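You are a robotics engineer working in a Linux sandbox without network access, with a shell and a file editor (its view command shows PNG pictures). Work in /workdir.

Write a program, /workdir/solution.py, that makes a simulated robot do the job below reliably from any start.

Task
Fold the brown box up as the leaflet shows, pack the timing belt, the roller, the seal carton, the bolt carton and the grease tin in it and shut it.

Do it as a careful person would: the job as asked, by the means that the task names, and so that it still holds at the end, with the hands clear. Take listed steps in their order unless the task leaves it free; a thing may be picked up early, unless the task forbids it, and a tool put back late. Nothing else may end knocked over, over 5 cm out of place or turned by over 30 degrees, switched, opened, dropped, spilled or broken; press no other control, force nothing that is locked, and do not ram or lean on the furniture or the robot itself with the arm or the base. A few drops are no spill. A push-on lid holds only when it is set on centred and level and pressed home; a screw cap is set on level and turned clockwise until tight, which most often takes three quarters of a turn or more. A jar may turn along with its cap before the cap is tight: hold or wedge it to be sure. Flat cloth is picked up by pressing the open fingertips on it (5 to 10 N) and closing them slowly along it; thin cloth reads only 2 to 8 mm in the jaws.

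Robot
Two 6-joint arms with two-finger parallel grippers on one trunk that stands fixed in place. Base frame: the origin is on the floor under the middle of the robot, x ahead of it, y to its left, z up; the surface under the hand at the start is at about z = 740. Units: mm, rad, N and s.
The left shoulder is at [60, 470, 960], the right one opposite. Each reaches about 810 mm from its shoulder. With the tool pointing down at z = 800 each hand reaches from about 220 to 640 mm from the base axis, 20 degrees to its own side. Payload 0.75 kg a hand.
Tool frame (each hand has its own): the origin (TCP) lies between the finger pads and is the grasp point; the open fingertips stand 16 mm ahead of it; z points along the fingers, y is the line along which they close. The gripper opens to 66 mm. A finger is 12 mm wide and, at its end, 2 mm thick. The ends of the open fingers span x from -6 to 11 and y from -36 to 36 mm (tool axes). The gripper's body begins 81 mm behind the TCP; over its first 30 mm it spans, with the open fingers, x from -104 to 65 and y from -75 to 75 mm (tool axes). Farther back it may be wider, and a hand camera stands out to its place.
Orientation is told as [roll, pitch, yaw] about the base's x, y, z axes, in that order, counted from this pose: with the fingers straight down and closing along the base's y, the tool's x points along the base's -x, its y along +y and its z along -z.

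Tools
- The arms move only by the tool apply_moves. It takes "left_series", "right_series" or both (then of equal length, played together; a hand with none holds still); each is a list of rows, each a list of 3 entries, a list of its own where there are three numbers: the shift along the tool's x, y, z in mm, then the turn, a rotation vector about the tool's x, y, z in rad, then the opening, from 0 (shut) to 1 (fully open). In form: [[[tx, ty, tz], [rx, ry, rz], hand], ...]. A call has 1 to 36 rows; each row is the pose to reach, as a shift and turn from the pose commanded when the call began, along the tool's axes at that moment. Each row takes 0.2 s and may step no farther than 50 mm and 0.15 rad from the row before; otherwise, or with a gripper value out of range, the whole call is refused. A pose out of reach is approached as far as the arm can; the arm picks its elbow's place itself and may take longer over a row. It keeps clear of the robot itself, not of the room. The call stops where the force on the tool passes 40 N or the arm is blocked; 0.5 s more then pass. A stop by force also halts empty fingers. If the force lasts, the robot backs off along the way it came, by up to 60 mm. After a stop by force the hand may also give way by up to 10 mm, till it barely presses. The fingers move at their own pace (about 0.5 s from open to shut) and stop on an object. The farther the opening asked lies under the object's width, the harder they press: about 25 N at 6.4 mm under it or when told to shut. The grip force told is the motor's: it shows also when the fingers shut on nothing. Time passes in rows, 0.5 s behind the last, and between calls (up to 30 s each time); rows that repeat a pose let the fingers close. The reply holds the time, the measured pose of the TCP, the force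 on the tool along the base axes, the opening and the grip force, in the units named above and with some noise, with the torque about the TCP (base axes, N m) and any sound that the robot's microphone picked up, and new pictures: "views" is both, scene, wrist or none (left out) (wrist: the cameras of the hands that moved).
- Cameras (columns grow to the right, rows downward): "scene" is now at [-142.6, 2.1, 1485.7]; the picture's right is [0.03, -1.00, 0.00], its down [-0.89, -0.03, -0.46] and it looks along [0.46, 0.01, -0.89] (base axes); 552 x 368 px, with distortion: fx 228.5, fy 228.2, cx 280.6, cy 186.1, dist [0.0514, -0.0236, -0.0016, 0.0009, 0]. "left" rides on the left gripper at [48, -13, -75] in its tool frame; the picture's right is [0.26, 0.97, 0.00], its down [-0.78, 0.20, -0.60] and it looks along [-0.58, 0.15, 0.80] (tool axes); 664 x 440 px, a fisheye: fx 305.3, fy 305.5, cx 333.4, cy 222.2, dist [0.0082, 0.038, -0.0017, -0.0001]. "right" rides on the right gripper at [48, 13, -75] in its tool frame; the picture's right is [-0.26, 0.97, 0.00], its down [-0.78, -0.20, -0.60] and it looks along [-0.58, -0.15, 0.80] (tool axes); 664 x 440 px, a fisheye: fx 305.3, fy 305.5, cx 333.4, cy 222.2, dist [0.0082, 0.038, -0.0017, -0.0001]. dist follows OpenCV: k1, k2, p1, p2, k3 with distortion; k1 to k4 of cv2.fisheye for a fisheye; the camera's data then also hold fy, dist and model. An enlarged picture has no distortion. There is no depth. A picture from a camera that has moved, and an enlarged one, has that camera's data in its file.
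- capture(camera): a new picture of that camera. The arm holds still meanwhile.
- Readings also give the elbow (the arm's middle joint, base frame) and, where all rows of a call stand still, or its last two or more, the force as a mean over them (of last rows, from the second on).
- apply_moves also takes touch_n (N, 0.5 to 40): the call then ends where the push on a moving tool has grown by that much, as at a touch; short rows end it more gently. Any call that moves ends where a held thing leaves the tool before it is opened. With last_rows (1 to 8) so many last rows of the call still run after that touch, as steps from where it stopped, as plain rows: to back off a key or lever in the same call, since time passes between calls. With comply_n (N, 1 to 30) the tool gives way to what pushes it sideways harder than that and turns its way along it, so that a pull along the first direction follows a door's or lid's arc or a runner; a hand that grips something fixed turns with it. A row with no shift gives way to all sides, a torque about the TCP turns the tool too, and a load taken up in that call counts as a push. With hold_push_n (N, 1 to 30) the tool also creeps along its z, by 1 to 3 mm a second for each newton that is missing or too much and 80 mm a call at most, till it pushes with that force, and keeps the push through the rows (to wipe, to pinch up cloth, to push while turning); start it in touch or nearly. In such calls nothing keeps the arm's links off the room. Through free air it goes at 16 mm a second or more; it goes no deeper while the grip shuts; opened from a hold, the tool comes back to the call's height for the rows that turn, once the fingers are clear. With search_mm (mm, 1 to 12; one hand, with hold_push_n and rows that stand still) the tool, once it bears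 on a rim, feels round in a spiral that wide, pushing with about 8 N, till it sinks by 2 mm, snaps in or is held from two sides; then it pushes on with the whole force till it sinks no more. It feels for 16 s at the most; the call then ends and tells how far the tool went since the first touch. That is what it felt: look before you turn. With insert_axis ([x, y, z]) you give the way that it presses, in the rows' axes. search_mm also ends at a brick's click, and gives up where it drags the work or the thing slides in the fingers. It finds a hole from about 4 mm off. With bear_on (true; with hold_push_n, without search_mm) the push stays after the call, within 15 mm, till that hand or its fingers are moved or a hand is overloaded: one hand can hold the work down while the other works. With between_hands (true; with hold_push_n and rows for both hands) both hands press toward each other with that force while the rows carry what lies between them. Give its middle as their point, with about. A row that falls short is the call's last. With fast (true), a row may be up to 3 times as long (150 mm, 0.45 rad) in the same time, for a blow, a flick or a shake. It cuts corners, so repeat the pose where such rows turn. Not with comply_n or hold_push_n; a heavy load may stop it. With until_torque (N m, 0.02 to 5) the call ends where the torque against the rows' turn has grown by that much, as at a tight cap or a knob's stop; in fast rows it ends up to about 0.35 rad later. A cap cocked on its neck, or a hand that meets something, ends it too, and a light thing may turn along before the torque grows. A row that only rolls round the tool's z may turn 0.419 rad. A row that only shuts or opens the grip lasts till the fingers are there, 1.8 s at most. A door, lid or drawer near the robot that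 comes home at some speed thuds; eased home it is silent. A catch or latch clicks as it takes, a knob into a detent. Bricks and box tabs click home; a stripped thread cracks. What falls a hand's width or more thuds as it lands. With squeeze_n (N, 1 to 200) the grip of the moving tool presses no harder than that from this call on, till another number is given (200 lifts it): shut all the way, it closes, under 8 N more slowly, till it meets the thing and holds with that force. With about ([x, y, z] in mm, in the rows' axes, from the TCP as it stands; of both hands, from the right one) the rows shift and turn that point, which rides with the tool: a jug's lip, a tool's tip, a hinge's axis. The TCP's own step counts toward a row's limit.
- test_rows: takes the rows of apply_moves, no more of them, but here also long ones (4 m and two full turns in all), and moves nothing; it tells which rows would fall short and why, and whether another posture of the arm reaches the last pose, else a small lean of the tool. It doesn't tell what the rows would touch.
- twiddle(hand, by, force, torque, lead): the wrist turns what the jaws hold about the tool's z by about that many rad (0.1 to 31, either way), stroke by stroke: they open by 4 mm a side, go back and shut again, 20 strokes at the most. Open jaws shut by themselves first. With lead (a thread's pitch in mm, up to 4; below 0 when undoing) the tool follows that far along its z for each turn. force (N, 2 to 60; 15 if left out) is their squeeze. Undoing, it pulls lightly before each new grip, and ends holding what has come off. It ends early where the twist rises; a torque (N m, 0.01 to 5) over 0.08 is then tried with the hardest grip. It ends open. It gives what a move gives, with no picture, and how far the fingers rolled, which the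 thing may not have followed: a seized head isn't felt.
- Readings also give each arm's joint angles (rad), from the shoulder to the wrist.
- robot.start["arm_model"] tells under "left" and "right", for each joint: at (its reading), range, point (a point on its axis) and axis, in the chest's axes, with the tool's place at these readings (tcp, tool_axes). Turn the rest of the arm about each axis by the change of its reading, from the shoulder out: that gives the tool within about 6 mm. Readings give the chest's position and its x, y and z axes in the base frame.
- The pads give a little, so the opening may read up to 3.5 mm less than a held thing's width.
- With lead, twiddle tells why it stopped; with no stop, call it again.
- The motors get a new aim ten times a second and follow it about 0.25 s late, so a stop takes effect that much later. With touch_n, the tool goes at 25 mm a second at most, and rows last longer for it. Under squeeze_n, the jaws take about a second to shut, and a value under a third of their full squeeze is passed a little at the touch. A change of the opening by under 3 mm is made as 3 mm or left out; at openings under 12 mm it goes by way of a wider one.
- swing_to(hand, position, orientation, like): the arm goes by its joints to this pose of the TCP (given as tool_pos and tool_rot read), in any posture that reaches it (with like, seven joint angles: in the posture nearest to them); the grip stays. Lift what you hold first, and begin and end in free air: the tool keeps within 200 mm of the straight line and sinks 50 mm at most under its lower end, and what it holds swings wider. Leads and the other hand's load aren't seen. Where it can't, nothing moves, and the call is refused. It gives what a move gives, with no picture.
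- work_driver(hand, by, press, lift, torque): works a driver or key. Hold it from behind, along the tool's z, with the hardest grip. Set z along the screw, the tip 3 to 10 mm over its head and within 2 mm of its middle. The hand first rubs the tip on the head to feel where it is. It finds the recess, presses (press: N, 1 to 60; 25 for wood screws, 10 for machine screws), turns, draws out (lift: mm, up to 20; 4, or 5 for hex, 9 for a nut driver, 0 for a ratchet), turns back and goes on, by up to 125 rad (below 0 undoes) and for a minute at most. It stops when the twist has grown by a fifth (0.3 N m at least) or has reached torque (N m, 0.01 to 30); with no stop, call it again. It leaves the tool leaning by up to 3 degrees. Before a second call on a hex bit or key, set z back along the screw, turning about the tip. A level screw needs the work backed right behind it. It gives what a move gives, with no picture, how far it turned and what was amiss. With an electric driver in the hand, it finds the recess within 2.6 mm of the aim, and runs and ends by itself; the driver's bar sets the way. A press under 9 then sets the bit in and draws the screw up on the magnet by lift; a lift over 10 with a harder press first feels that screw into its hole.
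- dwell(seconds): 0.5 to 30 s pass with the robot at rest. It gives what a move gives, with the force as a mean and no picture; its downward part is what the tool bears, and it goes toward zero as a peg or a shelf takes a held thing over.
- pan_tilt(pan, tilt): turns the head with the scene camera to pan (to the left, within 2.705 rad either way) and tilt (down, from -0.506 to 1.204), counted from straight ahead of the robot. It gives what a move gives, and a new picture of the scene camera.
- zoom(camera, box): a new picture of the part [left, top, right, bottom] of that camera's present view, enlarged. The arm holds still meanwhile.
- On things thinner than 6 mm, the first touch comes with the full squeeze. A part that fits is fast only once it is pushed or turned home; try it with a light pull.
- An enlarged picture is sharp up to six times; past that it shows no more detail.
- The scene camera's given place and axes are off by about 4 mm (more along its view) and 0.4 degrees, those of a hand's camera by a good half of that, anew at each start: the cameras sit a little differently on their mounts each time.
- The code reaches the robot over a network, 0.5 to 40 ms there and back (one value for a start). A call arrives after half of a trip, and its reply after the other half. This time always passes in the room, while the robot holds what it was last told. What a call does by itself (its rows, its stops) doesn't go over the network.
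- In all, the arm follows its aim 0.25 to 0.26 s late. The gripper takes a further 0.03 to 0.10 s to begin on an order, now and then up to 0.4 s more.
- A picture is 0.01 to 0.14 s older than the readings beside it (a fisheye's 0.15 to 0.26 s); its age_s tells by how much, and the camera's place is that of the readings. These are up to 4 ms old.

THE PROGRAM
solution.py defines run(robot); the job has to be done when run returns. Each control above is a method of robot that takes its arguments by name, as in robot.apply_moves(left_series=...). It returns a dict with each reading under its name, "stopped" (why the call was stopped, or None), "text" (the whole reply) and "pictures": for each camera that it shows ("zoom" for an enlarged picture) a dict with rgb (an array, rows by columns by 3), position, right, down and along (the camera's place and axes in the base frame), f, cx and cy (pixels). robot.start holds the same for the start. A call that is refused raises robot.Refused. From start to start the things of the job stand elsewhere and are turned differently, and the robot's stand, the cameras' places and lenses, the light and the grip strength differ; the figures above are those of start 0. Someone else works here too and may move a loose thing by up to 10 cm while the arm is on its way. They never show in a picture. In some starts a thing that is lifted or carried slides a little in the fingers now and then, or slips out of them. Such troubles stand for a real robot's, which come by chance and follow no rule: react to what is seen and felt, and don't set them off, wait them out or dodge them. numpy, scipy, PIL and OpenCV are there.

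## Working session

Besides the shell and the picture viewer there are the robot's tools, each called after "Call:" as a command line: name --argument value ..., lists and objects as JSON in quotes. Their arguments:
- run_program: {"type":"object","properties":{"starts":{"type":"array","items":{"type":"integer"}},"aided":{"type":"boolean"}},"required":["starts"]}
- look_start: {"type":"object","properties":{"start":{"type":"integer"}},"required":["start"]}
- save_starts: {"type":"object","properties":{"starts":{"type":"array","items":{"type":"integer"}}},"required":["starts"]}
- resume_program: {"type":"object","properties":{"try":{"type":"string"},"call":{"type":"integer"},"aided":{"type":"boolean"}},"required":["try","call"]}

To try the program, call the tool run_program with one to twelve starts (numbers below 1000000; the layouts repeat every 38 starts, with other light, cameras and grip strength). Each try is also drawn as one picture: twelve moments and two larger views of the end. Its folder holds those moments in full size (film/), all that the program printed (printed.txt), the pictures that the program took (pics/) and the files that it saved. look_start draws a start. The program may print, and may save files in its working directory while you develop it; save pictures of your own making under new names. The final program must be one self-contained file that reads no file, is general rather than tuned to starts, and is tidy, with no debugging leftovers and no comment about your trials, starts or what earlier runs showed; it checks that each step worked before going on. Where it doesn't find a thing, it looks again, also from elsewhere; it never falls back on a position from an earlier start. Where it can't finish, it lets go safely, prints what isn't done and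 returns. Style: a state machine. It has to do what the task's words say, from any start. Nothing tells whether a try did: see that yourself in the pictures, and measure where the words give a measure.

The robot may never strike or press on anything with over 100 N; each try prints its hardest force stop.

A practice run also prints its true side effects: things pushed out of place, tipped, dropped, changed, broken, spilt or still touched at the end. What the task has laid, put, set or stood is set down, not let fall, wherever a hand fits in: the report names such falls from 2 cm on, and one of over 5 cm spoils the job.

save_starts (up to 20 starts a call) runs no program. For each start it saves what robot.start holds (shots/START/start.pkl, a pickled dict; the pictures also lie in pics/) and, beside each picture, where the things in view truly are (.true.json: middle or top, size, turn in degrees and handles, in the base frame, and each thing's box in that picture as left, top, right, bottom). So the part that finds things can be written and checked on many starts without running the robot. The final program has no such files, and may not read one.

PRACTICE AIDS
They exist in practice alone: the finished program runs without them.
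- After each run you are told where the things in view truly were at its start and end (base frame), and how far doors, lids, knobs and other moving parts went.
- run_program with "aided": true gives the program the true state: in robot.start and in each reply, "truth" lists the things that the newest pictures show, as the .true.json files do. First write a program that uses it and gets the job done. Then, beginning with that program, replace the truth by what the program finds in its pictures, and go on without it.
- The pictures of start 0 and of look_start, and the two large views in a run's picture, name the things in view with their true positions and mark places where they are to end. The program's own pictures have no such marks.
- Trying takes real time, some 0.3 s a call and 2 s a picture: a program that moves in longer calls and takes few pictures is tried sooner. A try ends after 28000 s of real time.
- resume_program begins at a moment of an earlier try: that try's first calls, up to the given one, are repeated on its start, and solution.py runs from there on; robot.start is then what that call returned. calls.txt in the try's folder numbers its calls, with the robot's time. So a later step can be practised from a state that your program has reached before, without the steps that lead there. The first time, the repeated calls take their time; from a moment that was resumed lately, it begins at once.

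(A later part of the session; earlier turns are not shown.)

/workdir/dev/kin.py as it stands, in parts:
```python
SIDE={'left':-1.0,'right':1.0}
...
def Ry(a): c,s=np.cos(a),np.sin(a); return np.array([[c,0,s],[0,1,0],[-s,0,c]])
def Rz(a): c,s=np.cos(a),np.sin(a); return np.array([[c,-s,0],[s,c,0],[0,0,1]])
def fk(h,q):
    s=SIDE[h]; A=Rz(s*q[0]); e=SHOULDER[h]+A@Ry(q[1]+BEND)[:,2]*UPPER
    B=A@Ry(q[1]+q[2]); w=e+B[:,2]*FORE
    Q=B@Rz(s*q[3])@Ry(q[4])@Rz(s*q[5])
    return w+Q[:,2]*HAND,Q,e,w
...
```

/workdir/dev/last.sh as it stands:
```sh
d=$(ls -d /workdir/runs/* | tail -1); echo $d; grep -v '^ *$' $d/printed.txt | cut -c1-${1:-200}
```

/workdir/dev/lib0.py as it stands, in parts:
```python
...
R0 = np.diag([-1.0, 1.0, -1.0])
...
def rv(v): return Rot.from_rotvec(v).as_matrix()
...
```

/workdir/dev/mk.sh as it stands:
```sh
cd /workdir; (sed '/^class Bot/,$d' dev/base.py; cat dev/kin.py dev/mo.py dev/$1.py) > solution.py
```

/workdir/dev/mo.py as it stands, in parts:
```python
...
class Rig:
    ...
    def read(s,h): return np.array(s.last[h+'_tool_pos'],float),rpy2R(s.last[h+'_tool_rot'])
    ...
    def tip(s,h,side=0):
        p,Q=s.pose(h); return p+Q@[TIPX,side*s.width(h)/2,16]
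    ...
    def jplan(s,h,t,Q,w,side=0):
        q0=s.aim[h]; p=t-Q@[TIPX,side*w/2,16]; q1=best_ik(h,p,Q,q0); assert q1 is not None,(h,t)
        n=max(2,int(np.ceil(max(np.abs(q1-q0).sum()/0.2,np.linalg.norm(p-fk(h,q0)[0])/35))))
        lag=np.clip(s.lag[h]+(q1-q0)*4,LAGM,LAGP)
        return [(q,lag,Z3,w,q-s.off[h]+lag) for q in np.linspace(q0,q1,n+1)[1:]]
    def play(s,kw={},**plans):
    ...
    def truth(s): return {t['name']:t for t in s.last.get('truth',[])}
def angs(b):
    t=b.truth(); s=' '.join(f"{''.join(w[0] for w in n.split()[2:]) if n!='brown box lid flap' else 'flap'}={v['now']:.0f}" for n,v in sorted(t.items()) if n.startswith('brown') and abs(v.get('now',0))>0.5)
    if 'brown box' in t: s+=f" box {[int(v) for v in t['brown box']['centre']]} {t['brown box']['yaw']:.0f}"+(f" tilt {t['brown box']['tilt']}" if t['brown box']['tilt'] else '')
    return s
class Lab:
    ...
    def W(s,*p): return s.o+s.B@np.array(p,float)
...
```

View /workdir/pics/m.png

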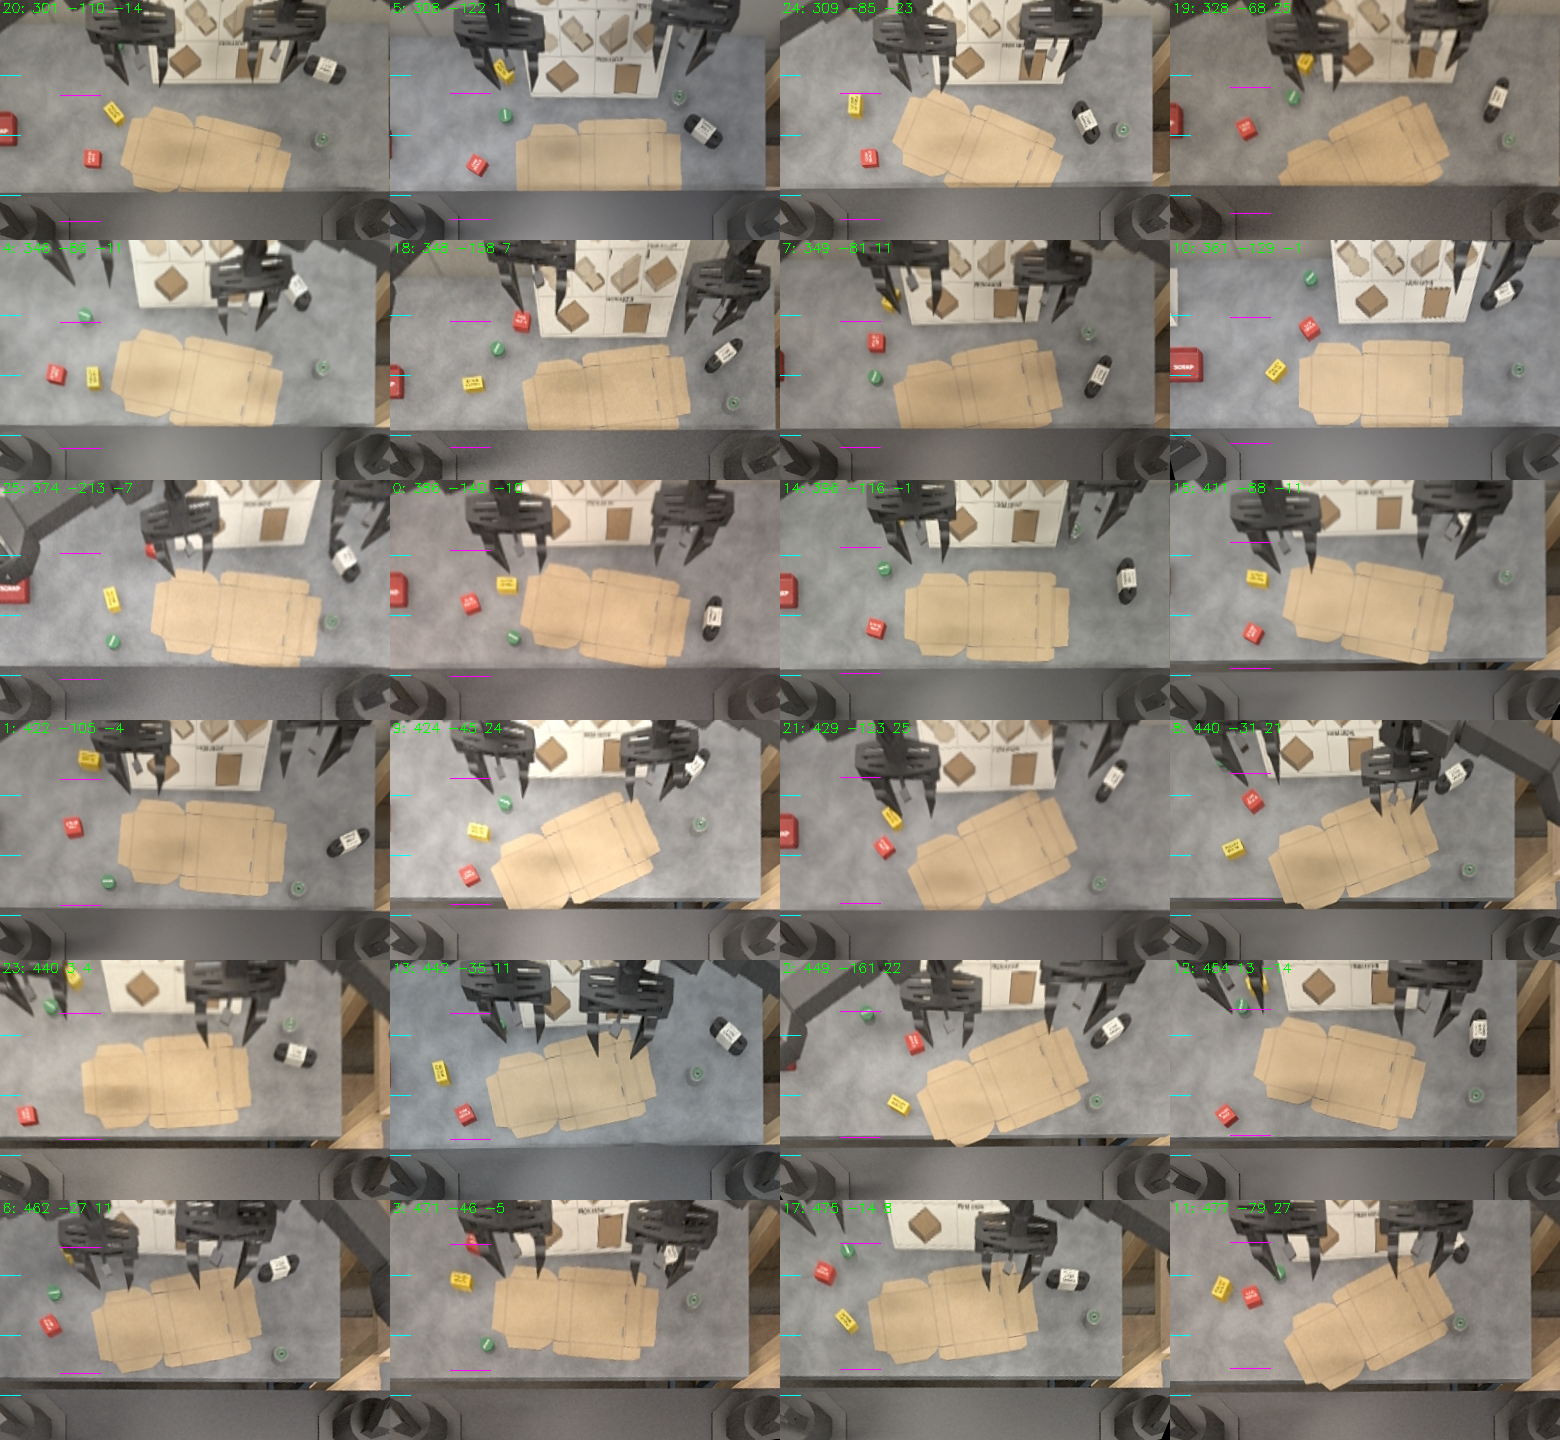

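```bash
cd /workdir; cat >> dev/mo.py <<'EOF'
    def locate(s):
        t=s.b.truth(); c=t['brown box']; A=[(0,0)]; P=[c['centre'][:2]]
        for n,p in (('left side',(-101.5,0)),('right side',(101.5,0)),('front wall',(0,-91.6)),('back wall',(0,91.6))):
            if 'brown box '+n in t: A.append(p); P.append(t['brown box '+n]['pivot'][:2])
        A=np.array(A,float); P=np.array(P); a=A-A.mean(0); p=P-P.mean(0); y0=np.radians(c['yaw'])
        y=np.arctan2((a[:,0]*p[:,1]-a[:,1]*p[:,0]).sum()+3000*np.sin(y0),(a*p).sum()+3000*np.cos(y0))
        s.B=Rz(y); s.o=np.r_[P.mean(0)-s.B[:2,:2]@A.mean(0),740.]; s.yaw=np.degrees(y)
    def ang(s,n): return s.b.truth().get('brown box '+n,{}).get('now',np.nan)
    def park(s,h,p=None,Q=R0):
        b=s.b; b.play(**{h:b.jplan(h,np.array([300,-SIDE[h]*400,980.]) if p is None else p,Q,66)})
    def hop(s,h,t,Q,w,side=0,z=110):
        b=s.b; t0=b.tip(h); Q0=fk(h,b.aim[h])[1]
        if t0[2]<740+z-10: b.go(h,(np.r_[t0[:2],740+z],Q0,b.grip[h],Z3))
        b.play(**{h:b.jplan(h,np.r_[t[:2],max(t[2],740+z)],Q,w,side)}); b.go(h,(t,Q,w,Z3),side=side)
    def drag(s,h,at,o,yaw,d=(0,1,0)):
        b=s.b; s.locate(); Q=s.Q(d,0); P=np.array([0,0,-14.]); t=s.W(*at,4)
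        s.hop(h,t+UP*10,Q,66); b.go(h,(t,Q,66,P),step=5)
        B=Rz(np.radians(yaw)); t=np.r_[o,740]+B@np.r_[at,4]; Q=B@s.B.T@Q
        b.go(h,(t,Q,66,P),step=10,turn=.04); s.sh(h,'dragged'); b.go(h,(t,Q,66,Z3),(t+UP*30,Q,66,Z3)); s.locate(); print(s.o,s.yaw)
EOF
cat > dev/fold.py <<'EOF'
def fold(L,h,name,hinge,d,Lf,top,a=10,sg=1,pitch=0,first=50,log=True):
    """hinge: box point on the crease; d: box direction from the flap toward the fixed panel"""
    b=L.b; d=np.array(d,float); I=L.W(*(np.r_[hinge,4]+a*d)); P=np.array([0,0,-25.]); M=rv(L.B@d*np.radians(pitch))
    sh=(lambda t:L.sh(h,t)) if log else (lambda t:0)
    def pin(phi,w,under=0):
        Q=L.Q(d,-phi,sg); Q=Q@Ry(np.radians(pitch)); return (I-sg*Q[:,1]*under/2,Q,w-under,P)
    def D(th):
        t=np.radians(th); return np.array([a+Lf*np.cos(t)+1.5*np.sin(t),Lf*np.sin(t)-1.5*np.cos(t)-1.5])
    def touch(th,phi):
        x,z=D(th); f=np.radians(phi); c=z*np.cos(f)-x*np.sin(f); return c,x*np.cos(f)+z*np.sin(f)-c*0.087
    def roll(th,c):
        x,z=D(th); return np.degrees(np.arctan2(z,x)-np.arcsin(min(1,c/np.hypot(x,z))))
    go=lambda *w,**k:b.go(h,*w,side=sg,**k)
    w0=min(66,a+Lf+8); Q=pin(-1.8,w0)[1]
    L.hop(h,I+UP*9,Q,w0,sg); go((I,Q,w0,[0,0,-3]),(I,Q,w0,P),step=5)
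    go(pin(-1.8,a+Lf),pin(-1.8,a+Lf-3,5),kw=dict(squeeze_n=10)); sh('shut')
    go(*[pin(roll(t,-1),touch(t,roll(t,-1))[1]-3,5+t/25) for t in np.linspace(10,first,5)]); sh(first)
    go(pin(roll(first,-1),66),kw=dict(squeeze_n=200)); sh('open')
    for tp in top:
        th=L.ang(name); f0=max(-1.8,min(th-60,25))
        go(pin(f0,min(66,touch(th,f0)[1]+10)))
        c=touch(th,f0)[0]; T=np.linspace(th,tp,6); way=[]
        for t in T:
            f=max(f0,min(roll(t,c),max(tp-80,30))); f=max(f,t-80); way.append(pin(f,max(touch(t,f)[1]-3,a*np.cos(np.radians(f))-1)))
        go(*way[:4],step=8); sh(round(T[3]))
        go(*way[4:],step=8); sh(tp)
        go(pin(f,min(66,way[-1][2]+38))); sh('open')
    e=pin(f,b.grip[h]); go(e[:3]+(Z3,),(e[0]-e[1][:,2]*70,e[1],e[2],Z3))
EOF
cat > dev/e16.py <<'EOF'
def run(robot):
    L=Lab(robot); b=L.b; W=L.W; h='right'
    L.park('left')
    L.drag(h,(-40,-30),(400,-80),0)
    fold(L,h,'left side',(-101.5,-40),(1,0,0),48.2,(80,100,115,130))
    robot.capture(camera='right')
    print(' '*2000)
EOF
sed -i 's#dev/mo.py#dev/mo.py dev/fold.py#' dev/mk.sh; sh dev/mk.sh e16
```

```text
(no output)
```

Call:
run_program --starts '[3]' --aided true

```text
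start 3: the program ran to its end; ended at 49 s after 31 calls; force stops 4, the hardest at 51 N; side effects: none; picture: runs/024_start3/film.png
truly, at the start (base frame, mm): brown box middle [471.0, -46.0, 741.0], turned -5.0 degrees; timing belt middle [647.0, -276.0, 753.0], turned -160.0 degrees; brown box inside top [471.0, -44.0, 743.0], turned -5.0 degrees; roller middle [495.0, -353.0, 753.0], turned -121.0 degrees; seal carton middle [696.0, 361.0, 751.0], turned 65.0 degrees; bolt carton middle [570.0, 406.0, 752.0], turned -100.0 degrees; grease tin middle [358.0, 323.0, 752.0], turned 149.0 degrees; brown box left front ear middle [336.0, -152.0, 741.0], turned to -0.0 degrees (shut 90.0, open 0.0); brown box left side middle [346.0, -35.0, 741.0], turned to 0.0 degrees (shut 90.0, open 0.0); brown box left back ear middle [355.0, 80.0, 741.0], turned to 0.0 degrees (shut 90.0, open 0.0); brown box left lid wing middle [375.0, 193.0, 741.0], turned to 0.0 degrees (shut 90.0, open 0.0); brown box front wall middle [461.0, -161.0, 741.0], turned to -0.0 degrees (shut 90.0, open 0.0); brown box wall top middle [459.0, -188.0, 741.0], turned to -0.0 degrees (shut 90.0, open 0.0); brown box inner wall middle [456.0, -215.0, 741.0], turned to 0.0 degrees (shut 90.0, open 0.0); brown box back wall middle [480.0, 70.0, 741.0], turned to -0.0 degrees (shut 90.0, open 0.0); brown box lid middle [490.0, 180.0, 741.0], turned to 0.0 degrees (shut 90.0, open 0.0)
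truly, at the end (base frame, mm): brown box middle [491.0, -84.0, 742.0], turned -8.0 degrees; timing belt middle [647.0, -276.0, 753.0], turned -160.0 degrees; brown box inside top [492.0, -82.0, 743.0], turned -8.0 degrees; roller middle [495.0, -353.0, 753.0], turned -121.0 degrees; seal carton middle [696.0, 361.0, 751.0], turned 65.0 degrees; bolt carton middle [570.0, 406.0, 752.0], turned -100.0 degrees; grease tin middle [358.0, 323.0, 752.0], turned 149.0 degrees; brown box left side middle [368.0, -66.0, 750.0], turned to 19.9 degrees (shut 90.0, open 0.0); brown box left front ear middle [352.0, -183.0, 750.0], turned to -0.0 degrees (shut 90.0, open 0.0); brown box front wall middle [475.0, -198.0, 742.0], turned to -0.0 degrees (shut 90.0, open 0.0); brown box wall top middle [472.0, -225.0, 742.0], turned to -0.0 degrees (shut 90.0, open 0.0); brown box inner wall middle [468.0, -252.0, 742.0], turned to -0.0 degrees (shut 90.0, open 0.0); brown box left back ear middle [384.0, 48.0, 750.0], turned to -0.1 degrees (shut 90.0, open 0.0); brown box back wall middle [507.0, 31.0, 742.0], turned to -0.3 degrees (shut 90.0, open 0.0); brown box right side middle [616.0, -101.0, 742.0], turned to 0.2 degrees (shut 90.0, open 0.0); brown box right front ear middle [599.0, -217.0, 742.0], turned to 0.4 degrees (shut 90.0, open 0.0)
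truly, parts that move: brown box left front ear turns from 90 (shut) to 0 (open) degrees: -0 at the start, -0 to 0.1 on the way, -0 at the end; brown box left side turns from 90 (shut) to 0 (open) degrees: 0 at the start, 0 to 48.1 on the way, 19.9 at the end; brown box left back ear turns from 90 (shut) to 0 (open) degrees: 0 at the start, -0.1 to 0 on the way, -0.1 at the end; brown box left lid wing turns from 90 (shut) to 0 (open) degrees: 0 at the start, 0 to 0 on the way, 0 at the end; brown box front wall turns from 90 (shut) to 0 (open) degrees: -0 at the start, -0 to 0.3 on the way, -0 at the end; brown box wall top turns from 90 (shut) to 0 (open) degrees: -0 at the start, -0 to -0 on the way, -0 at the end; brown box inner wall turns from 90 (shut) to 0 (open) degrees: 0 at the start, 0 to 0 on the way, -0 at the end; brown box back wall turns from 90 (shut) to 0 (open) degrees: -0 at the start, -0.3 to 0.2 on the way, -0.3 at the end
+ [-90.5 -36.6   5.6] - [-116.4  -37.2   36.7] F [-4.1 -2.8 28.3] w 40.4 0.1 ls=20 box [439, -67, 742] -7
130 r + [-96.7 -41.3   5.8] - [-98.6 -41.4   8.1] F [-11.2 -10.   30.8] w 3.0 0.0 ls=20 box [432, -70, 741] -7
   NOTE stopped in row 1 (right hand): the force on the tool passed its limit at 43 N (the readings are from after the stop); the commanded pose is now the measured one
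open r + [-92.2 -37.5   6. ] - [-115.9  -38.6   36.7] F [-2.8 -2.5  4.3] w 38.8 0.7 ls=20 box [436, -66, 742] -6
```

```bash
cd /workdir; sh dev/last.sh 250
```

```text
/workdir/runs/024_start3
dragged r + [-101.7  -42.1    4.5] - [ -96.  -107.4    4.3] F [5.2 5.5 7.1] w 65.6 0.1  box [431, -74, 741] -7
[430. -74. 740.] -7.383432936165418
shut r + [-91.6 -40.    3.7] - [-146.9  -40.2    1.9] F [-0.8 -2.4 23.1] w 55.4 9.1  box [430, -74, 741] -7
50 r + [-93.2 -38.4   6.4] - [-131.3  -38.6   38.4] F [-3.4 -2.4 25.6] w 49.7 6.6 ls=48 box [430, -74, 741] -7
open r + [-94.  -38.4   5.9] - [-141.8  -38.5   47.1] F [ 1.8  2.6 18.4] w 63.1 0.0 ls=19 box [430, -74, 741] -7
56 r + [-97.1 -39.1   5.2] - [-139.1  -39.2   28.3] F [-6.4 -5.3 26.1] w 48.0 2.3 ls=48 box [427, -75, 741] -7
80 r + [-100.5  -38.8    6.4] - [-136.6  -39.2   28.1] F [-10.  -11.5  33.7] w 42.1 18.1 ls=48 box [430, -74, 741] -7
   NOTE stopped in row 1 (right hand): the force on the tool passed its limit at 51 N (the readings are from after the stop); the commanded pose is now the measured one
open r + [-101.2  -36.9    8.8] - [-144.6  -37.4   35.7] F [ 0.4  0.9 -1.3] w 51.0 0.1 ls=21 box [433, -72, 741] -7
68 r + [-96.9 -38.4   5.2] - [-130.5  -38.9   24.6] F [-5.  -2.7 26.1] w 38.8 0.0 ls=21 box [433, -73, 742] -7
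100 r + [-100.9  -40.1    5.4] - [-113.7  -40.1   13.1] F [-6.7 -6.3 29.9] w 15.0 0.0 ls=21 box [429, -74, 742] -7
   NOTE stopped in row 1 (right hand): the force on the tool passed its limit at 47 N (the readings are from after the stop); the commanded pose is now the measured one
open r + [-102.   -37.5    8.1] - [-130.7  -38.    25.8] F [-2.4 -3.2  1.4] w 33.7 0.1 ls=21 box [434, -71, 741] -7
77 r + [-93.4 -36.7   5.8] - [-122.7  -37.1   26.2] F [-4.4 -0.7 27.7] w 35.8 0.1 ls=20 box [436, -70, 742] -7
115 r + [-99.1 -40.4   5.7] - [-104.3  -40.4    9.5] F [-8.3 -8.7 31.6] w 6.4 0.1 ls=20 box [430, -73, 742] -8
   NOTE stopped in row 1 (right hand): the force on the tool passed its limit at 45 N (the readings are from after the stop); the commanded pose is now the measured one
open r + [-101.6  -38.1    9.4] - [-118.7  -38.3   22.1] F [-3.  -3.6  0.7] w 21.2 0.1 ls=20 box [436, -70, 741] -7
86 r + [-90.5 -36.6   5.6] - [-116.4  -37.2   36.7] F [-4.1 -2.8 28.3] w 40.4 0.1 ls=20 box [439, -67, 742] -7
130 r + [-96.7 -41.3   5.8] - [-98.6 -41.4   8.1] F [-11.2 -10.   30.8] w 3.0 0.0 ls=20 box [432, -70, 741] -7
   NOTE stopped in row 1 (right hand): the force on the tool passed its limit at 43 N (the readings are from after the stop); the commanded pose is now the measured one
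open r + [-92.2 -37.5   6. ] - [-115.9  -38.6   36.7] F [-2.8 -2.5  4.3] w 38.8 0.7 ls=20 box [436, -66, 742] -6
```

```bash
cd /workdir; sed -i 's/P=np.array(\[0,0,-14.\]); t=s.W/P=np.array([0,0,-25.]); t=s.W/' dev/mo.py; cat > dev/e17.py <<'EOF'
def run(robot):
    L=Lab(robot); b=L.b; W=L.W; h='right'
    L.park('right')
    L.drag('left',(-50,90),(400,-80),0)
    L.park('left')
    fold(L,h,'left side',(-101.5,-40),(1,0,0),48.2,(),first=40)
    L.locate(); Q=L.Q((1,0,0),35,-1)
    L.hop(h,W(-165,-60,4),Q,66,1)
    QL=L.Q((0,-1,0),35,-1); L.hop('left',W(50,40,12),QL,0); b.go('left',(W(50,40,4),QL,0,[0,0,-25]),step=5); L.sh('left')
    def at(th,r=34):
        t=np.radians(th); return (W(-101.5-r*np.cos(t)-1.5*np.sin(t),-60,1.5+r*np.sin(t)-1.5*np.cos(t)),Q,66,Z3)
    b.go(h,at(8,42),side=1); L.sh(h,'under'); th=8
    for top,hold in ((45,0),(45,5),(70,0),(90,0),(90,5),(110,0),(130,0),(150,0)):
        b.go(h,*[at(t) for t in np.linspace(th,top,6)[1:]],side=1); L.sh(h,top)
        if hold: robot.dwell(seconds=hold)
        th=max(8,top-70)
        b.go(h,*[at(t) for t in np.linspace(top,th,6)[1:]],side=1); a=L.ang('left side'); F=b.last['right_ft_force']
        b.last=robot.dwell(seconds=3); print('   back',a,'later',L.ang('left side'),F)
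    print(' '*2000)
EOF
sh dev/mk.sh e17
```

```text
(no output)
```

Call:
run_program --starts '[3]' --aided true

```text
start 3: the program crashed; ended at 30 s after 13 calls; force stops 0; side effects: kit box is still touched; picture: runs/025_start3/film.png
truly, at the start (base frame, mm): brown box middle [471.0, -46.0, 741.0], turned -5.0 degrees; timing belt middle [647.0, -276.0, 753.0], turned -160.0 degrees; brown box inside top [471.0, -44.0, 743.0], turned -5.0 degrees; roller middle [495.0, -353.0, 753.0], turned -121.0 degrees; seal carton middle [696.0, 361.0, 751.0], turned 65.0 degrees; bolt carton middle [570.0, 406.0, 752.0], turned -100.0 degrees; grease tin middle [358.0, 323.0, 752.0], turned 149.0 degrees; brown box left front ear middle [336.0, -152.0, 741.0], turned to -0.0 degrees (shut 90.0, open 0.0); brown box left side middle [346.0, -35.0, 741.0], turned to 0.0 degrees (shut 90.0, open 0.0); brown box left back ear middle [355.0, 80.0, 741.0], turned to 0.0 degrees (shut 90.0, open 0.0); brown box left lid wing middle [375.0, 193.0, 741.0], turned to 0.0 degrees (shut 90.0, open 0.0); brown box front wall middle [461.0, -161.0, 741.0], turned to -0.0 degrees (shut 90.0, open 0.0); brown box wall top middle [459.0, -188.0, 741.0], turned to -0.0 degrees (shut 90.0, open 0.0); brown box inner wall middle [456.0, -215.0, 741.0], turned to 0.0 degrees (shut 90.0, open 0.0); brown box back wall middle [480.0, 70.0, 741.0], turned to -0.0 degrees (shut 90.0, open 0.0); brown box lid middle [490.0, 180.0, 741.0], turned to 0.0 degrees (shut 90.0, open 0.0)
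truly, at the end (base frame, mm): brown box middle [419.0, -72.0, 741.0], turned -3.0 degrees; timing belt middle [647.0, -276.0, 753.0], turned -160.0 degrees; brown box inside top [419.0, -70.0, 743.0], turned -3.0 degrees; roller middle [495.0, -353.0, 753.0], turned -121.0 degrees; seal carton middle [696.0, 361.0, 751.0], turned 65.0 degrees; bolt carton middle [570.0, 406.0, 752.0], turned -100.0 degrees; grease tin middle [358.0, 323.0, 752.0], turned 149.0 degrees; brown box left side middle [294.0, -66.0, 747.0], turned to 13.4 degrees (shut 90.0, open 0.0); brown box left front ear middle [289.0, -183.0, 747.0], turned to 0.4 degrees (shut 90.0, open 0.0); brown box front wall middle [414.0, -188.0, 742.0], turned to 0.0 degrees (shut 90.0, open 0.0); brown box wall top middle [412.0, -215.0, 742.0], turned to -0.0 degrees (shut 90.0, open 0.0); brown box left back ear middle [300.0, 49.0, 747.0], turned to 0.4 degrees (shut 90.0, open 0.0); brown box inner wall middle [411.0, -242.0, 742.0], turned to -0.0 degrees (shut 90.0, open 0.0); brown box back wall middle [424.0, 44.0, 742.0], turned to 0.1 degrees (shut 90.0, open 0.0); brown box right side middle [544.0, -78.0, 742.0], turned to 0.5 degrees (shut 90.0, open 0.0); brown box right front ear middle [539.0, -195.0, 742.0], turned to 0.2 degrees (shut 90.0, open 0.0)
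truly, parts that move: brown box left front ear turns from 90 (shut) to 0 (open) degrees: -0 at the start, -0 to 0.4 on the way, 0.4 at the end; brown box left side turns from 90 (shut) to 0 (open) degrees: 0 at the start, 0 to 38.8 on the way, 13.4 at the end; brown box left back ear turns from 90 (shut) to 0 (open) degrees: 0 at the start, 0 to 0.4 on the way, 0.4 at the end; brown box left lid wing turns from 90 (shut) to 0 (open) degrees: 0 at the start, 0 to 0.1 on the way, 0.1 at the end; brown box front wall turns from 90 (shut) to 0 (open) degrees: -0 at the start, -0 to 0.4 on the way, 0 at the end; brown box wall top turns from 90 (shut) to 0 (open) degrees: -0 at the start, -0 to -0 on the way, -0 at the end; brown box inner wall turns from 90 (shut) to 0 (open) degrees: 0 at the start, 0 to 0 on the way, -0 at the end; brown box back wall turns from 90 (shut) to 0 (open) degrees: -0 at the start, -0 to 0.1 on the way, 0.1 at the end
dragged l + [-101.9  100.6    4.4] - [-91.7  36.2   4. ] F [ 7.2  0.2 10.9] w 65.2 0.0  box [434, -62, 741] -3
[419.  -71.8 740. ] -2.708682550434779
shut r + [-91.9 -39.4   3.8] - [-146.5  -39.6    2. ] F [-1.  -0.5 21. ] w 54.6 10.6  box [419, -72, 741] -3
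40 r + [-93.  -38.    5.7] - [-136.8  -38.3   32.6] F [-2.4 -1.5 24.7] w 51.5 7.4 ls=39 box [419, -72, 741] -3
open r + [-93.1 -38.1   5.2] - [-147.6  -38.6   38.9] F [ 2.1  3.7 15.6] w 64.1 0.0 ls=13 box [419, -72, 741] -3
Traceback (most recent call last):
  File "solution.py", line 176, in run
    fold(L,h,'left side',(-101.5,-40),(1,0,0),48.2,(),first=40)
    ~~~~^^^^^^^^^^^^^^^^^^^^^^^^^^^^^^^^^^^^^^^^^^^^^^^^^^^^^^^
  File "solution.py", line 170, in fold
    e=pin(f,b.grip[h]); go(e[:3]+(Z3,),(e[0]-e[1][:,2]*70,e[1],e[2],Z3))
          ^
UnboundLocalError: cannot access local variable 'f' where it is not associated with a value
```

```bash
cd /workdir; sh dev/last.sh 250
```

```text
/workdir/runs/025_start3
dragged l + [-101.9  100.6    4.4] - [-91.7  36.2   4. ] F [ 7.2  0.2 10.9] w 65.2 0.0  box [434, -62, 741] -3
[419.  -71.8 740. ] -2.708682550434779
shut r + [-91.9 -39.4   3.8] - [-146.5  -39.6    2. ] F [-1.  -0.5 21. ] w 54.6 10.6  box [419, -72, 741] -3
40 r + [-93.  -38.    5.7] - [-136.8  -38.3   32.6] F [-2.4 -1.5 24.7] w 51.5 7.4 ls=39 box [419, -72, 741] -3
open r + [-93.1 -38.1   5.2] - [-147.6  -38.6   38.9] F [ 2.1  3.7 15.6] w 64.1 0.0 ls=13 box [419, -72, 741] -3
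Traceback (most recent call last):
  File "solution.py", line 176, in run
    fold(L,h,'left side',(-101.5,-40),(1,0,0),48.2,(),first=40)
    ~~~~^^^^^^^^^^^^^^^^^^^^^^^^^^^^^^^^^^^^^^^^^^^^^^^^^^^^^^^
  File "solution.py", line 170, in fold
    e=pin(f,b.grip[h]); go(e[:3]+(Z3,),(e[0]-e[1][:,2]*70,e[1],e[2],Z3))
          ^
UnboundLocalError: cannot access local variable 'f' where it is not associated with a value
```

```bash
cd /workdir; sed -i 's/^    for tp in top:/    f=roll(first,-1)\n    for tp in top:/' dev/fold.py; python3 - <<'EOF'
s=open('dev/e17.py').read()
s=s.replace("Q,66,Z3)\n    b.go(h,at(8","Q,66,L.B@np.array([np.sin(t),0,np.cos(t)])*f)\n    b.go(h,at(8").replace("def at(th,r=34):","def at(th,r=34,f=0):").replace("[at(t) for t in np.linspace(th,top,6)[1:]]","[at(t,f=4) for t in np.linspace(th,top,6)[1:]]")
open('dev/e17.py','w').write(s)
EOF
sh dev/mk.sh e17
```

```text
(no output)
```

Call:
run_program --starts '[3]' --aided true

```text
start 3: the program ran to its end; ended at 110 s after 47 calls; force stops 1, the hardest at 50 N; side effects: kit box is still touched; picture: runs/026_start3/film.png
truly, at the start (base frame, mm): brown box middle [471.0, -46.0, 741.0], turned -5.0 degrees; timing belt middle [647.0, -276.0, 753.0], turned -160.0 degrees; brown box inside top [471.0, -44.0, 743.0], turned -5.0 degrees; roller middle [495.0, -353.0, 753.0], turned -121.0 degrees; seal carton middle [696.0, 361.0, 751.0], turned 65.0 degrees; bolt carton middle [570.0, 406.0, 752.0], turned -100.0 degrees; grease tin middle [358.0, 323.0, 752.0], turned 149.0 degrees; brown box left front ear middle [336.0, -152.0, 741.0], turned to -0.0 degrees (shut 90.0, open 0.0); brown box left side middle [346.0, -35.0, 741.0], turned to 0.0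 degrees (shut 90.0, open 0.0); brown box left back ear middle [355.0, 80.0, 741.0], turned to 0.0 degrees (shut 90.0, open 0.0); brown box left lid wing middle [375.0, 193.0, 741.0], turned to 0.0 degrees (shut 90.0, open 0.0); brown box front wall middle [461.0, -161.0, 741.0], turned to -0.0 degrees (shut 90.0, open 0.0); brown box wall top middle [459.0, -188.0, 741.0], turned to -0.0 degrees (shut 90.0, open 0.0); brown box inner wall middle [456.0, -215.0, 741.0], turned to 0.0 degrees (shut 90.0, open 0.0); brown box back wall middle [480.0, 70.0, 741.0], turned to -0.0 degrees (shut 90.0, open 0.0); brown box lid middle [490.0, 180.0, 741.0], turned to 0.0 degrees (shut 90.0, open 0.0)
truly, at the end (base frame, mm): brown box middle [423.0, -71.0, 741.0], turned -2.0 degrees; timing belt middle [647.0, -276.0, 753.0], turned -160.0 degrees; brown box inside top [423.0, -69.0, 743.0], turned -2.0 degrees; roller middle [495.0, -353.0, 753.0], turned -121.0 degrees; seal carton middle [696.0, 361.0, 751.0], turned 65.0 degrees; bolt carton middle [570.0, 406.0, 752.0], turned -100.0 degrees; grease tin middle [358.0, 323.0, 752.0], turned 149.0 degrees; brown box left side middle [298.0, -65.0, 744.0], turned to 6.9 degrees (shut 90.0, open 0.0); brown box back wall middle [428.0, 45.0, 741.0], turned to 0.0 degrees (shut 90.0, open 0.0); brown box right side middle [549.0, -76.0, 742.0], turned to 0.5 degrees (shut 90.0, open 0.0); brown box left front ear middle [293.0, -183.0, 744.0], turned to 0.1 degrees (shut 90.0, open 0.0); brown box right back ear middle [553.0, 39.0, 742.0], turned to 0.3 degrees (shut 90.0, open 0.0); brown box front wall middle [418.0, -186.0, 742.0], turned to 0.1 degrees (shut 90.0, open 0.0); brown box wall top middle [417.0, -214.0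, 742.0], turned to -0.0 degrees (shut 90.0, open 0.0); brown box inner wall middle [416.0, -240.0, 742.0], turned to -0.0 degrees (shut 90.0, open 0.0); brown box right front ear middle [544.0, -193.0, 742.0], turned to -0.0 degrees (shut 90.0, open 0.0)
truly, parts that move: brown box left front ear turns from 90 (shut) to 0 (open) degrees: -0 at the start, -0 to 0.1 on the way, 0.1 at the end; brown box left side turns from 90 (shut) to 0 (open) degrees: 0 at the start, -0.1 to 38.7 on the way, 6.9 at the end; brown box left back ear turns from 90 (shut) to 0 (open) degrees: 0 at the start, 0 to 0.2 on the way, 0.2 at the end; brown box left lid wing turns from 90 (shut) to 0 (open) degrees: 0 at the start, 0 to 0.1 on the way, 0.1 at the end; brown box front wall turns from 90 (shut) to 0 (open) degrees: -0 at the start, -0 to 0.3 on the way, 0.1 at the end; brown box wall top turns from 90 (shut) to 0 (open) degrees: -0 at the start, -0 to -0 on the way, -0 at the end; brown box inner wall turns from 90 (shut) to 0 (open) degrees: 0 at the start, 0 to 0 on the way, -0 at the end; brown box back wall turns from 90 (shut) to 0 (open) degrees: -0 at the start, -0 to 0.1 on the way, 0 at the end
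 [423, -70, 741] -2
   back 5.4 later 4.7 [-0.5, 1.1, 2.3]
110 r + [-83.5 -68.5  29.4] - [-29.6 -69.1  67.1] F [-1.2 -2.2  0.7] w 65.8 0.1 ls=7 box [423, -71, 741] -2
   back 6.8 later 6.9 [1.1, 0.9, 1.5]
130 r + [-75.9 -68.3  22.7] - [-21.8 -69.   60.2] F [-0.7 -3.1  1.6] w 65.8 0.0 ls=7 box [423, -71, 741] -2
   back 6.9 later 6.9 [0.0, 1.4, -0.7]
150 r + [-70.9 -67.2  12.2] - [-16.7 -67.5  49.6] F [-1.5 -1.8  0.8] w 65.8 0.2 ls=7 box [423, -71, 741] -2
   back 6.9 later 6.9 [1.6, 2.9, -1.9]
```

```bash
cd /workdir; sh dev/last.sh 250
```

```text
/workdir/runs/026_start3
dragged l + [-101.7  100.9    4.5] - [-91.2  36.5   3.9] F [ 8.4  2.  16.8] w 65.2 0.0  box [435, -62, 741] -3
[422.2 -69.6 740. ] -2.483854665280052
shut r + [-92.  -39.2   3.9] - [-146.9  -39.3    2.1] F [-1.6  0.1 21.2] w 55.0 3.2  box [422, -70, 741] -2
40 r + [-92.2 -38.3   5.4] - [-136.4  -38.4   32.5] F [-3.  -2.1 24.6] w 51.8 7.8 ls=39 box [422, -70, 741] -2
open r + [-93.2 -38.1   5.4] - [-147.7  -38.2   38.9] F [ 2.5  4.  17.1] w 64.0 0.0 ls=13 box [422, -70, 741] -2
   NOTE right hand out of reach, approached as far as the arm can: row 4 (row 4: the arm would meet the robot's body; short by 21.0 mm and 0.0 rad)
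 l + [49.  39.   3.8] - [49.  39.   3.8] F [-8.   8.3 27.4] w 0.0 17.5 ls=13 box [422, -70, 741] -2
   NOTE right hand out of reach, approached as far as the arm can: row 1 (row 1: the arm would meet the robot's body; short by 26.0 mm and 0.0 rad)
under r + [-163.8  -60.    46.9] - [-110.1  -60.1   84.8] F [-0.1 -0.6  1. ] w 65.8 0.1 ls=13 box [422, -70, 741] -2
   NOTE right hand out of reach, approached as far as the arm can: row 1 (row 1: the arm would meet the robot's body; short by 25.0 mm and 0.017 rad)
45 r + [-163.8  -60.    46.8] - [-110.1  -60.1   84.7] F [0.2 0.3 2.1] w 65.8 0.1 ls=13 box [422, -70, 741] -2
   NOTE stopped in row 3 (right hand): the force on the tool passed its limit at 50 N (the readings are from after the stop) (hand on the robot's body); the commanded pose is now the measured one
   back 13.4 later 13.4 [2.2, 2.7, 4.6]
   NOTE right hand out of reach, approached as far as the arm can: row 1 (row 1: the arm would meet the robot's body; short by 20.0 mm and 0.052 rad)
45 r + [-157.5  -46.3   45.2] - [-104.1  -40.5   83.3] F [-0.4 -0.4  3.2] w 65.8 0.2 ls=13 box [423, -70, 741] -2
   back -0.0 later -0.0 [-1.0, -2.8, 10.0]
70 r + [-106.   -66.7   31.2] - [-52.1 -67.3  69. ] F [ 0.7  1.  -2.7] w 65.8 0.1 ls=7 box [423, -70, 741] -2
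   back -0.1 later -0.1 [-3.0, -5.0, 12.9]
90 r + [-94.9 -67.3  32.9] - [-41.2 -68.2  70.8] F [-0.5 -1.3  0.8] w 65.8 0.0 ls=7 box [423, -70, 741] -2
   back 5.4 later 4.3 [0.5, 1.1, 2.7]
90 r + [-95.1 -67.   33.8] - [-41.3 -68.3  71.7] F [-1.4 -1.2 -0.2] w 65.8 0.0 ls=7 box [423, -70, 741] -2
   back 5.4 later 4.7 [-0.5, 1.1, 2.3]
110 r + [-83.5 -68.5  29.4] - [-29.6 -69.1  67.1] F [-1.2 -2.2  0.7] w 65.8 0.1 ls=7 box [423, -71, 741] -2
   back 6.8 later 6.9 [1.1, 0.9, 1.5]
130 r + [-75.9 -68.3  22.7] - [-21.8 -69.   60.2] F [-0.7 -3.1  1.6] w 65.8 0.0 ls=7 box [423, -71, 741] -2
   back 6.9 later 6.9 [0.0, 1.4, -0.7]
150 r + [-70.9 -67.2  12.2] - [-16.7 -67.5  49.6] F [-1.5 -1.8  0.8] w 65.8 0.2 ls=7 box [423, -71, 741] -2
   back 6.9 later 6.9 [1.6, 2.9, -1.9]
```

```bash
cd /workdir; cat > dev/fold.py <<'EOF'
class Flap:
    def __init__(s,L,h,name,hinge,d,Lf,a=10,sg=1,pitch=0):
        s.__dict__.update(locals()); s.b=L.b; s.d=np.array(d,float); s.I=L.W(*(np.r_[hinge,4]+a*s.d)); s.P=np.array([0,0,-25.]); s.phi=-1.8
    def sh(s,t):
        b=s.b; h=s.h; L=s.L; e=(b.tip(h,s.sg)-s.I)@L.B
        print(t,'in',e,'F',np.array(b.last[h+'_ft_force'])@L.B,'w',b.last[h+'_grip_width'],b.last[h+'_grasp_force'],'t',b.last['clock'],angs(b))
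    def pin(s,phi,w,under=0):
        s.phi=phi; Q=s.L.Q(s.d,-phi,s.sg)@Ry(np.radians(s.pitch)); return (s.I-s.sg*Q[:,1]*under/2,Q,w-under,s.P)
    def D(s,th):
        t=np.radians(th); return np.array([s.a+s.Lf*np.cos(t)+1.5*np.sin(t),s.Lf*np.sin(t)-1.5*np.cos(t)-1.5])
    def touch(s,th,phi):
        x,z=s.D(th); f=np.radians(phi); c=z*np.cos(f)-x*np.sin(f); return c,x*np.cos(f)+z*np.sin(f)-c*0.087
    def roll(s,th,c):
        x,z=s.D(th); return np.degrees(np.arctan2(z,x)-np.arcsin(min(1,c/np.hypot(x,z))))
    def go(s,*w,**k): return s.b.go(s.h,*w,side=s.sg,**k)
    def wait(s,t): s.b.last=s.b.r.dwell(seconds=t)
    def land(s):
        w0=min(66,s.a+s.Lf+8); Q=s.pin(-1.8,w0)[1]
        s.L.hop(s.h,s.I+UP*9,Q,w0,s.sg); s.go((s.I,Q,w0,[0,0,-3]),(s.I,Q,w0,s.P),step=5)
    def stick(s,th0,phimax,hold,c=None):
        if c is None: c=s.touch(th0,-1.8)[0]
        w=s.touch(th0,-1.8)[1]
        s.go(s.pin(-1.8,min(66,w+8)))
        s.go(s.pin(-1.8,w),s.pin(-1.8,w-3,6),kw=dict(squeeze_n=10)); s.sh('shut')
        T=[t for t in np.arange(th0+5,150,5) if s.roll(t,c)<=phimax]
        s.go(*[s.pin(s.roll(t,c),s.touch(t,s.roll(t,c))[1]-3,6) for t in T]); s.sh(f'to {T[-1]:.0f} phi {s.phi:.0f}')
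        s.wait(hold); s.sh('held')
        s.go(s.pin(s.phi,min(66,s.b.grip[s.h]+38))); s.sh('open')
    def clamp(s,th0,phi,hold):
        f0=min(phi,max(-1.8,th0-70)); s.go(s.pin(f0,min(66,s.touch(th0,f0)[1]+10))); way=[]
        for u in np.linspace(0,1,7):
            f=f0+(phi-f0)*u; t=th0+(phi+88-th0)*u; way.append(s.pin(f,max(s.touch(t,f)[1]-3,s.a*np.cos(np.radians(f))-1),4))
        s.go(*way,kw=dict(squeeze_n=15)); s.sh(f'clamp {phi}')
        s.wait(hold); s.sh('held')
        s.go(s.pin(phi,min(66,s.b.grip[s.h]+40))); s.sh('open')
    def leave(s):
        s.go(s.pin(0,s.b.grip[s.h])); e=s.pin(0,s.b.grip[s.h]); s.go(e[:3]+(Z3,),(e[0]+UP*70,e[1],e[2],Z3),kw=dict(squeeze_n=200))
EOF
cat > dev/e18.py <<'EOF'
def run(robot):
    L=Lab(robot); b=L.b; W=L.W; h='right'
    L.park('right')
    L.drag('left',(-50,90),(390,-85),2)
    L.park('left')
    f=Flap(L,h,'left side',(-101.5,-40),(1,0,0),48.2); f.land()
    f.stick(0,42,8,-1); f.wait(5); f.sh('rest')
    f.stick(L.ang(f.name),45,8)
    f.clamp(L.ang(f.name),15,8)
    f.clamp(L.ang(f.name),30,8); f.wait(20); f.sh('rest')
    f.leave(); f.sh('left')
    robot.capture(camera='right')
    print(' '*2000)
EOF
sh dev/mk.sh e18
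```

```text
(no output)
```

Call:
run_program --starts '[3]' --aided true

```text
start 3: the program ran to its end; ended at 113 s after 33 calls; force stops 1, the hardest at 45 N; side effects: none; picture: runs/027_start3/film.png
truly, at the start (base frame, mm): brown box middle [471.0, -46.0, 741.0], turned -5.0 degrees; timing belt middle [647.0, -276.0, 753.0], turned -160.0 degrees; brown box inside top [471.0, -44.0, 743.0], turned -5.0 degrees; roller middle [495.0, -353.0, 753.0], turned -121.0 degrees; seal carton middle [696.0, 361.0, 751.0], turned 65.0 degrees; bolt carton middle [570.0, 406.0, 752.0], turned -100.0 degrees; grease tin middle [358.0, 323.0, 752.0], turned 149.0 degrees; brown box left front ear middle [336.0, -152.0, 741.0], turned to -0.0 degrees (shut 90.0, open 0.0); brown box left side middle [346.0, -35.0, 741.0], turned to 0.0 degrees (shut 90.0, open 0.0); brown box left back ear middle [355.0, 80.0, 741.0], turned to 0.0 degrees (shut 90.0, open 0.0); brown box left lid wing middle [375.0, 193.0, 741.0], turned to 0.0 degrees (shut 90.0, open 0.0); brown box front wall middle [461.0, -161.0, 741.0], turned to -0.0 degrees (shut 90.0, open 0.0); brown box wall top middle [459.0, -188.0, 741.0], turned to -0.0 degrees (shut 90.0, open 0.0); brown box inner wall middle [456.0, -215.0, 741.0], turned to 0.0 degrees (shut 90.0, open 0.0); brown box back wall middle [480.0, 70.0, 741.0], turned to -0.0 degrees (shut 90.0, open 0.0); brown box lid middle [490.0, 180.0, 741.0], turned to 0.0 degrees (shut 90.0, open 0.0)
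truly, at the end (base frame, mm): brown box middle [413.0, -77.0, 741.0], turned -2.0 degrees; timing belt middle [647.0, -276.0, 753.0], turned -160.0 degrees; brown box inside top [413.0, -75.0, 743.0], turned -2.0 degrees; roller middle [495.0, -353.0, 753.0], turned -121.0 degrees; seal carton middle [696.0, 361.0, 751.0], turned 65.0 degrees; bolt carton middle [570.0, 406.0, 752.0], turned -100.0 degrees; grease tin middle [358.0, 323.0, 752.0], turned 149.0 degrees; brown box left side middle [302.0, -73.0, 764.0], turned to 66.7 degrees (shut 90.0, open 0.0); brown box left front ear middle [299.0, -191.0, 764.0], turned to 0.3 degrees (shut 90.0, open 0.0); brown box front wall middle [410.0, -192.0, 742.0], turned to 0.1 degrees (shut 90.0, open 0.0); brown box left back ear middle [306.0, 42.0, 764.0], turned to 0.4 degrees (shut 90.0, open 0.0); brown box wall top middle [409.0, -220.0, 742.0], turned to -0.1 degrees (shut 90.0, open 0.0); brown box inner wall middle [408.0, -247.0, 742.0], turned to -0.0 degrees (shut 90.0, open 0.0); brown box back wall middle [417.0, 39.0, 742.0], turned to 0.0 degrees (shut 90.0, open 0.0); brown box right side middle [539.0, -81.0, 742.0], turned to 0.4 degrees (shut 90.0, open 0.0); brown box right front ear middle [535.0, -198.0, 742.0], turned to 0.2 degrees (shut 90.0, open 0.0)
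truly, parts that move: brown box left front ear turns from 90 (shut) to 0 (open) degrees: -0 at the start, -0 to 0.3 on the way, 0.3 at the end; brown box left side turns from 90 (shut) to 0 (open) degrees: 0 at the start, 0 to 114.4 on the way, 66.7 at the end; brown box left back ear turns from 90 (shut) to 0 (open) degrees: 0 at the start, 0 to 0.4 on the way, 0.4 at the end; brown box left lid wing turns from 90 (shut) to 0 (open) degrees: 0 at the start, 0 to 0.1 on the way, 0.1 at the end; brown box front wall turns from 90 (shut) to 0 (open) degrees: -0 at the start, -0 to 0.4 on the way, 0.1 at the end; brown box wall top turns from 90 (shut) to 0 (open) degrees: -0 at the start, -0.1 to -0 on the way, -0.1 at the end; brown box inner wall turns from 90 (shut) to 0 (open) degrees: 0 at the start, 0 to 0 on the way, -0 at the end; brown box back wall turns from 90 (shut) to 0 (open) degrees: -0 at the start, -0 to 0.1 on the way, 0 at the end
0 t 74.6 ls=56 box [415, -73, 741] -2
clamp 30 in [-0.7  1.8  1.7] F [-1.8  0.  23.9] w 4.6 3.7 t 78.6 ls=114 box [413, -76, 741] -2
held in [-0.6  1.8  1.5] F [ 0.5  1.7 26.3] w 4.6 4.3 t 87.1 ls=114 box [413, -76, 741] -2
open in [-0.9  1.8  1.5] F [ 2.8  5.  17.1] w 41.6 0.2 t 88.3 ls=67 box [413, -76, 741] -2
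rest in [-1.1  1.4  1.5] F [ 2.4  3.6 17.5] w 41.8 0.1 t 108.9 ls=67 box [413, -77, 741] -2
left in [ 1.1 -0.7 68.9] F [ 0.3 -0.7 -2.1] w 43.4 0.0 t 112.7 ls=67 box [413, -77, 741] -2
```

```bash
cd /workdir; sh dev/last.sh 250
```

```text
/workdir/runs/027_start3
dragged l + [-114.    91.9    4.5] - [-101.5   27.9    4. ] F [ 6.1  3.8 18. ] w 65.2 0.0  box [425, -69, 741] -2
[410.  -77.6 740. ] -1.9413699337988009
shut in [ 0.5 -0.3 -0. ] F [-1.7 -1.8 23.5] w 56.0 9.2 t 27.5 ls=1 box [410, -78, 741] -2
to 50 phi 40 in [-1.2  1.4  2.2] F [-2.9 -2.2 26. ] w 50.3 6.3 t 30.0 ls=49 box [410, -78, 741] -2
held in [-5.   1.6  1.9] F [-1.6 -1.  26.1] w 47.6 7.7 t 38.5 ls=46 box [410, -78, 741] -2
open in [-5.2  1.5  1.9] F [ 0.8  1.4 16.9] w 62.6 0.0 t 39.8 ls=23 box [410, -78, 741] -2
rest in [-5.1  1.5  1.8] F [ 0.4  1.4 16.9] w 62.9 0.1 t 45.3 ls=23 box [410, -78, 741] -2
shut in [-5.7  0.4 -0.3] F [-4.  -1.8 22.7] w 45.0 0.9 t 48.8 ls=23 box [410, -78, 741] -2
to 78 phi 44 in [-5.6  1.9  2.2] F [-5.  -4.2 27.1] w 40.7 8.4 t 51.6 ls=72 box [410, -78, 741] -2
held in [-5.9  2.1  2.2] F [-5.  -3.  26.7] w 40.4 9.0 t 60.1 ls=72 box [410, -77, 741] -2
open in [-5.6  2.   1.9] F [ 0.2  0.6 18. ] w 62.6 0.0 t 60.8 ls=40 box [410, -77, 741] -2
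clamp 15 in [-7.4  1.   0.6] F [-4.5 -4.2 24.6] w 3.7 0.1 t 65.3 ls=98 box [409, -77, 741] -2
held in [-7.2  1.1  0.6] F [-6.2 -4.8 26.3] w 3.7 0.0 t 73.9 ls=98 box [409, -77, 741] -2
   NOTE stopped in row 1 (right hand): the force on the tool passed its limit at 45 N (the readings are from after the stop); the commanded pose is now the measured one
open in [-2.3  5.   1.7] F [-0.5 -1.   0.7] w 35.0 0.0 t 74.6 ls=56 box [415, -73, 741] -2
clamp 30 in [-0.7  1.8  1.7] F [-1.8  0.  23.9] w 4.6 3.7 t 78.6 ls=114 box [413, -76, 741] -2
held in [-0.6  1.8  1.5] F [ 0.5  1.7 26.3] w 4.6 4.3 t 87.1 ls=114 box [413, -76, 741] -2
open in [-0.9  1.8  1.5] F [ 2.8  5.  17.1] w 41.6 0.2 t 88.3 ls=67 box [413, -76, 741] -2
rest in [-1.1  1.4  1.5] F [ 2.4  3.6 17.5] w 41.8 0.1 t 108.9 ls=67 box [413, -77, 741] -2
left in [ 1.1 -0.7 68.9] F [ 0.3 -0.7 -2.1] w 43.4 0.0 t 112.7 ls=67 box [413, -77, 741] -2
```

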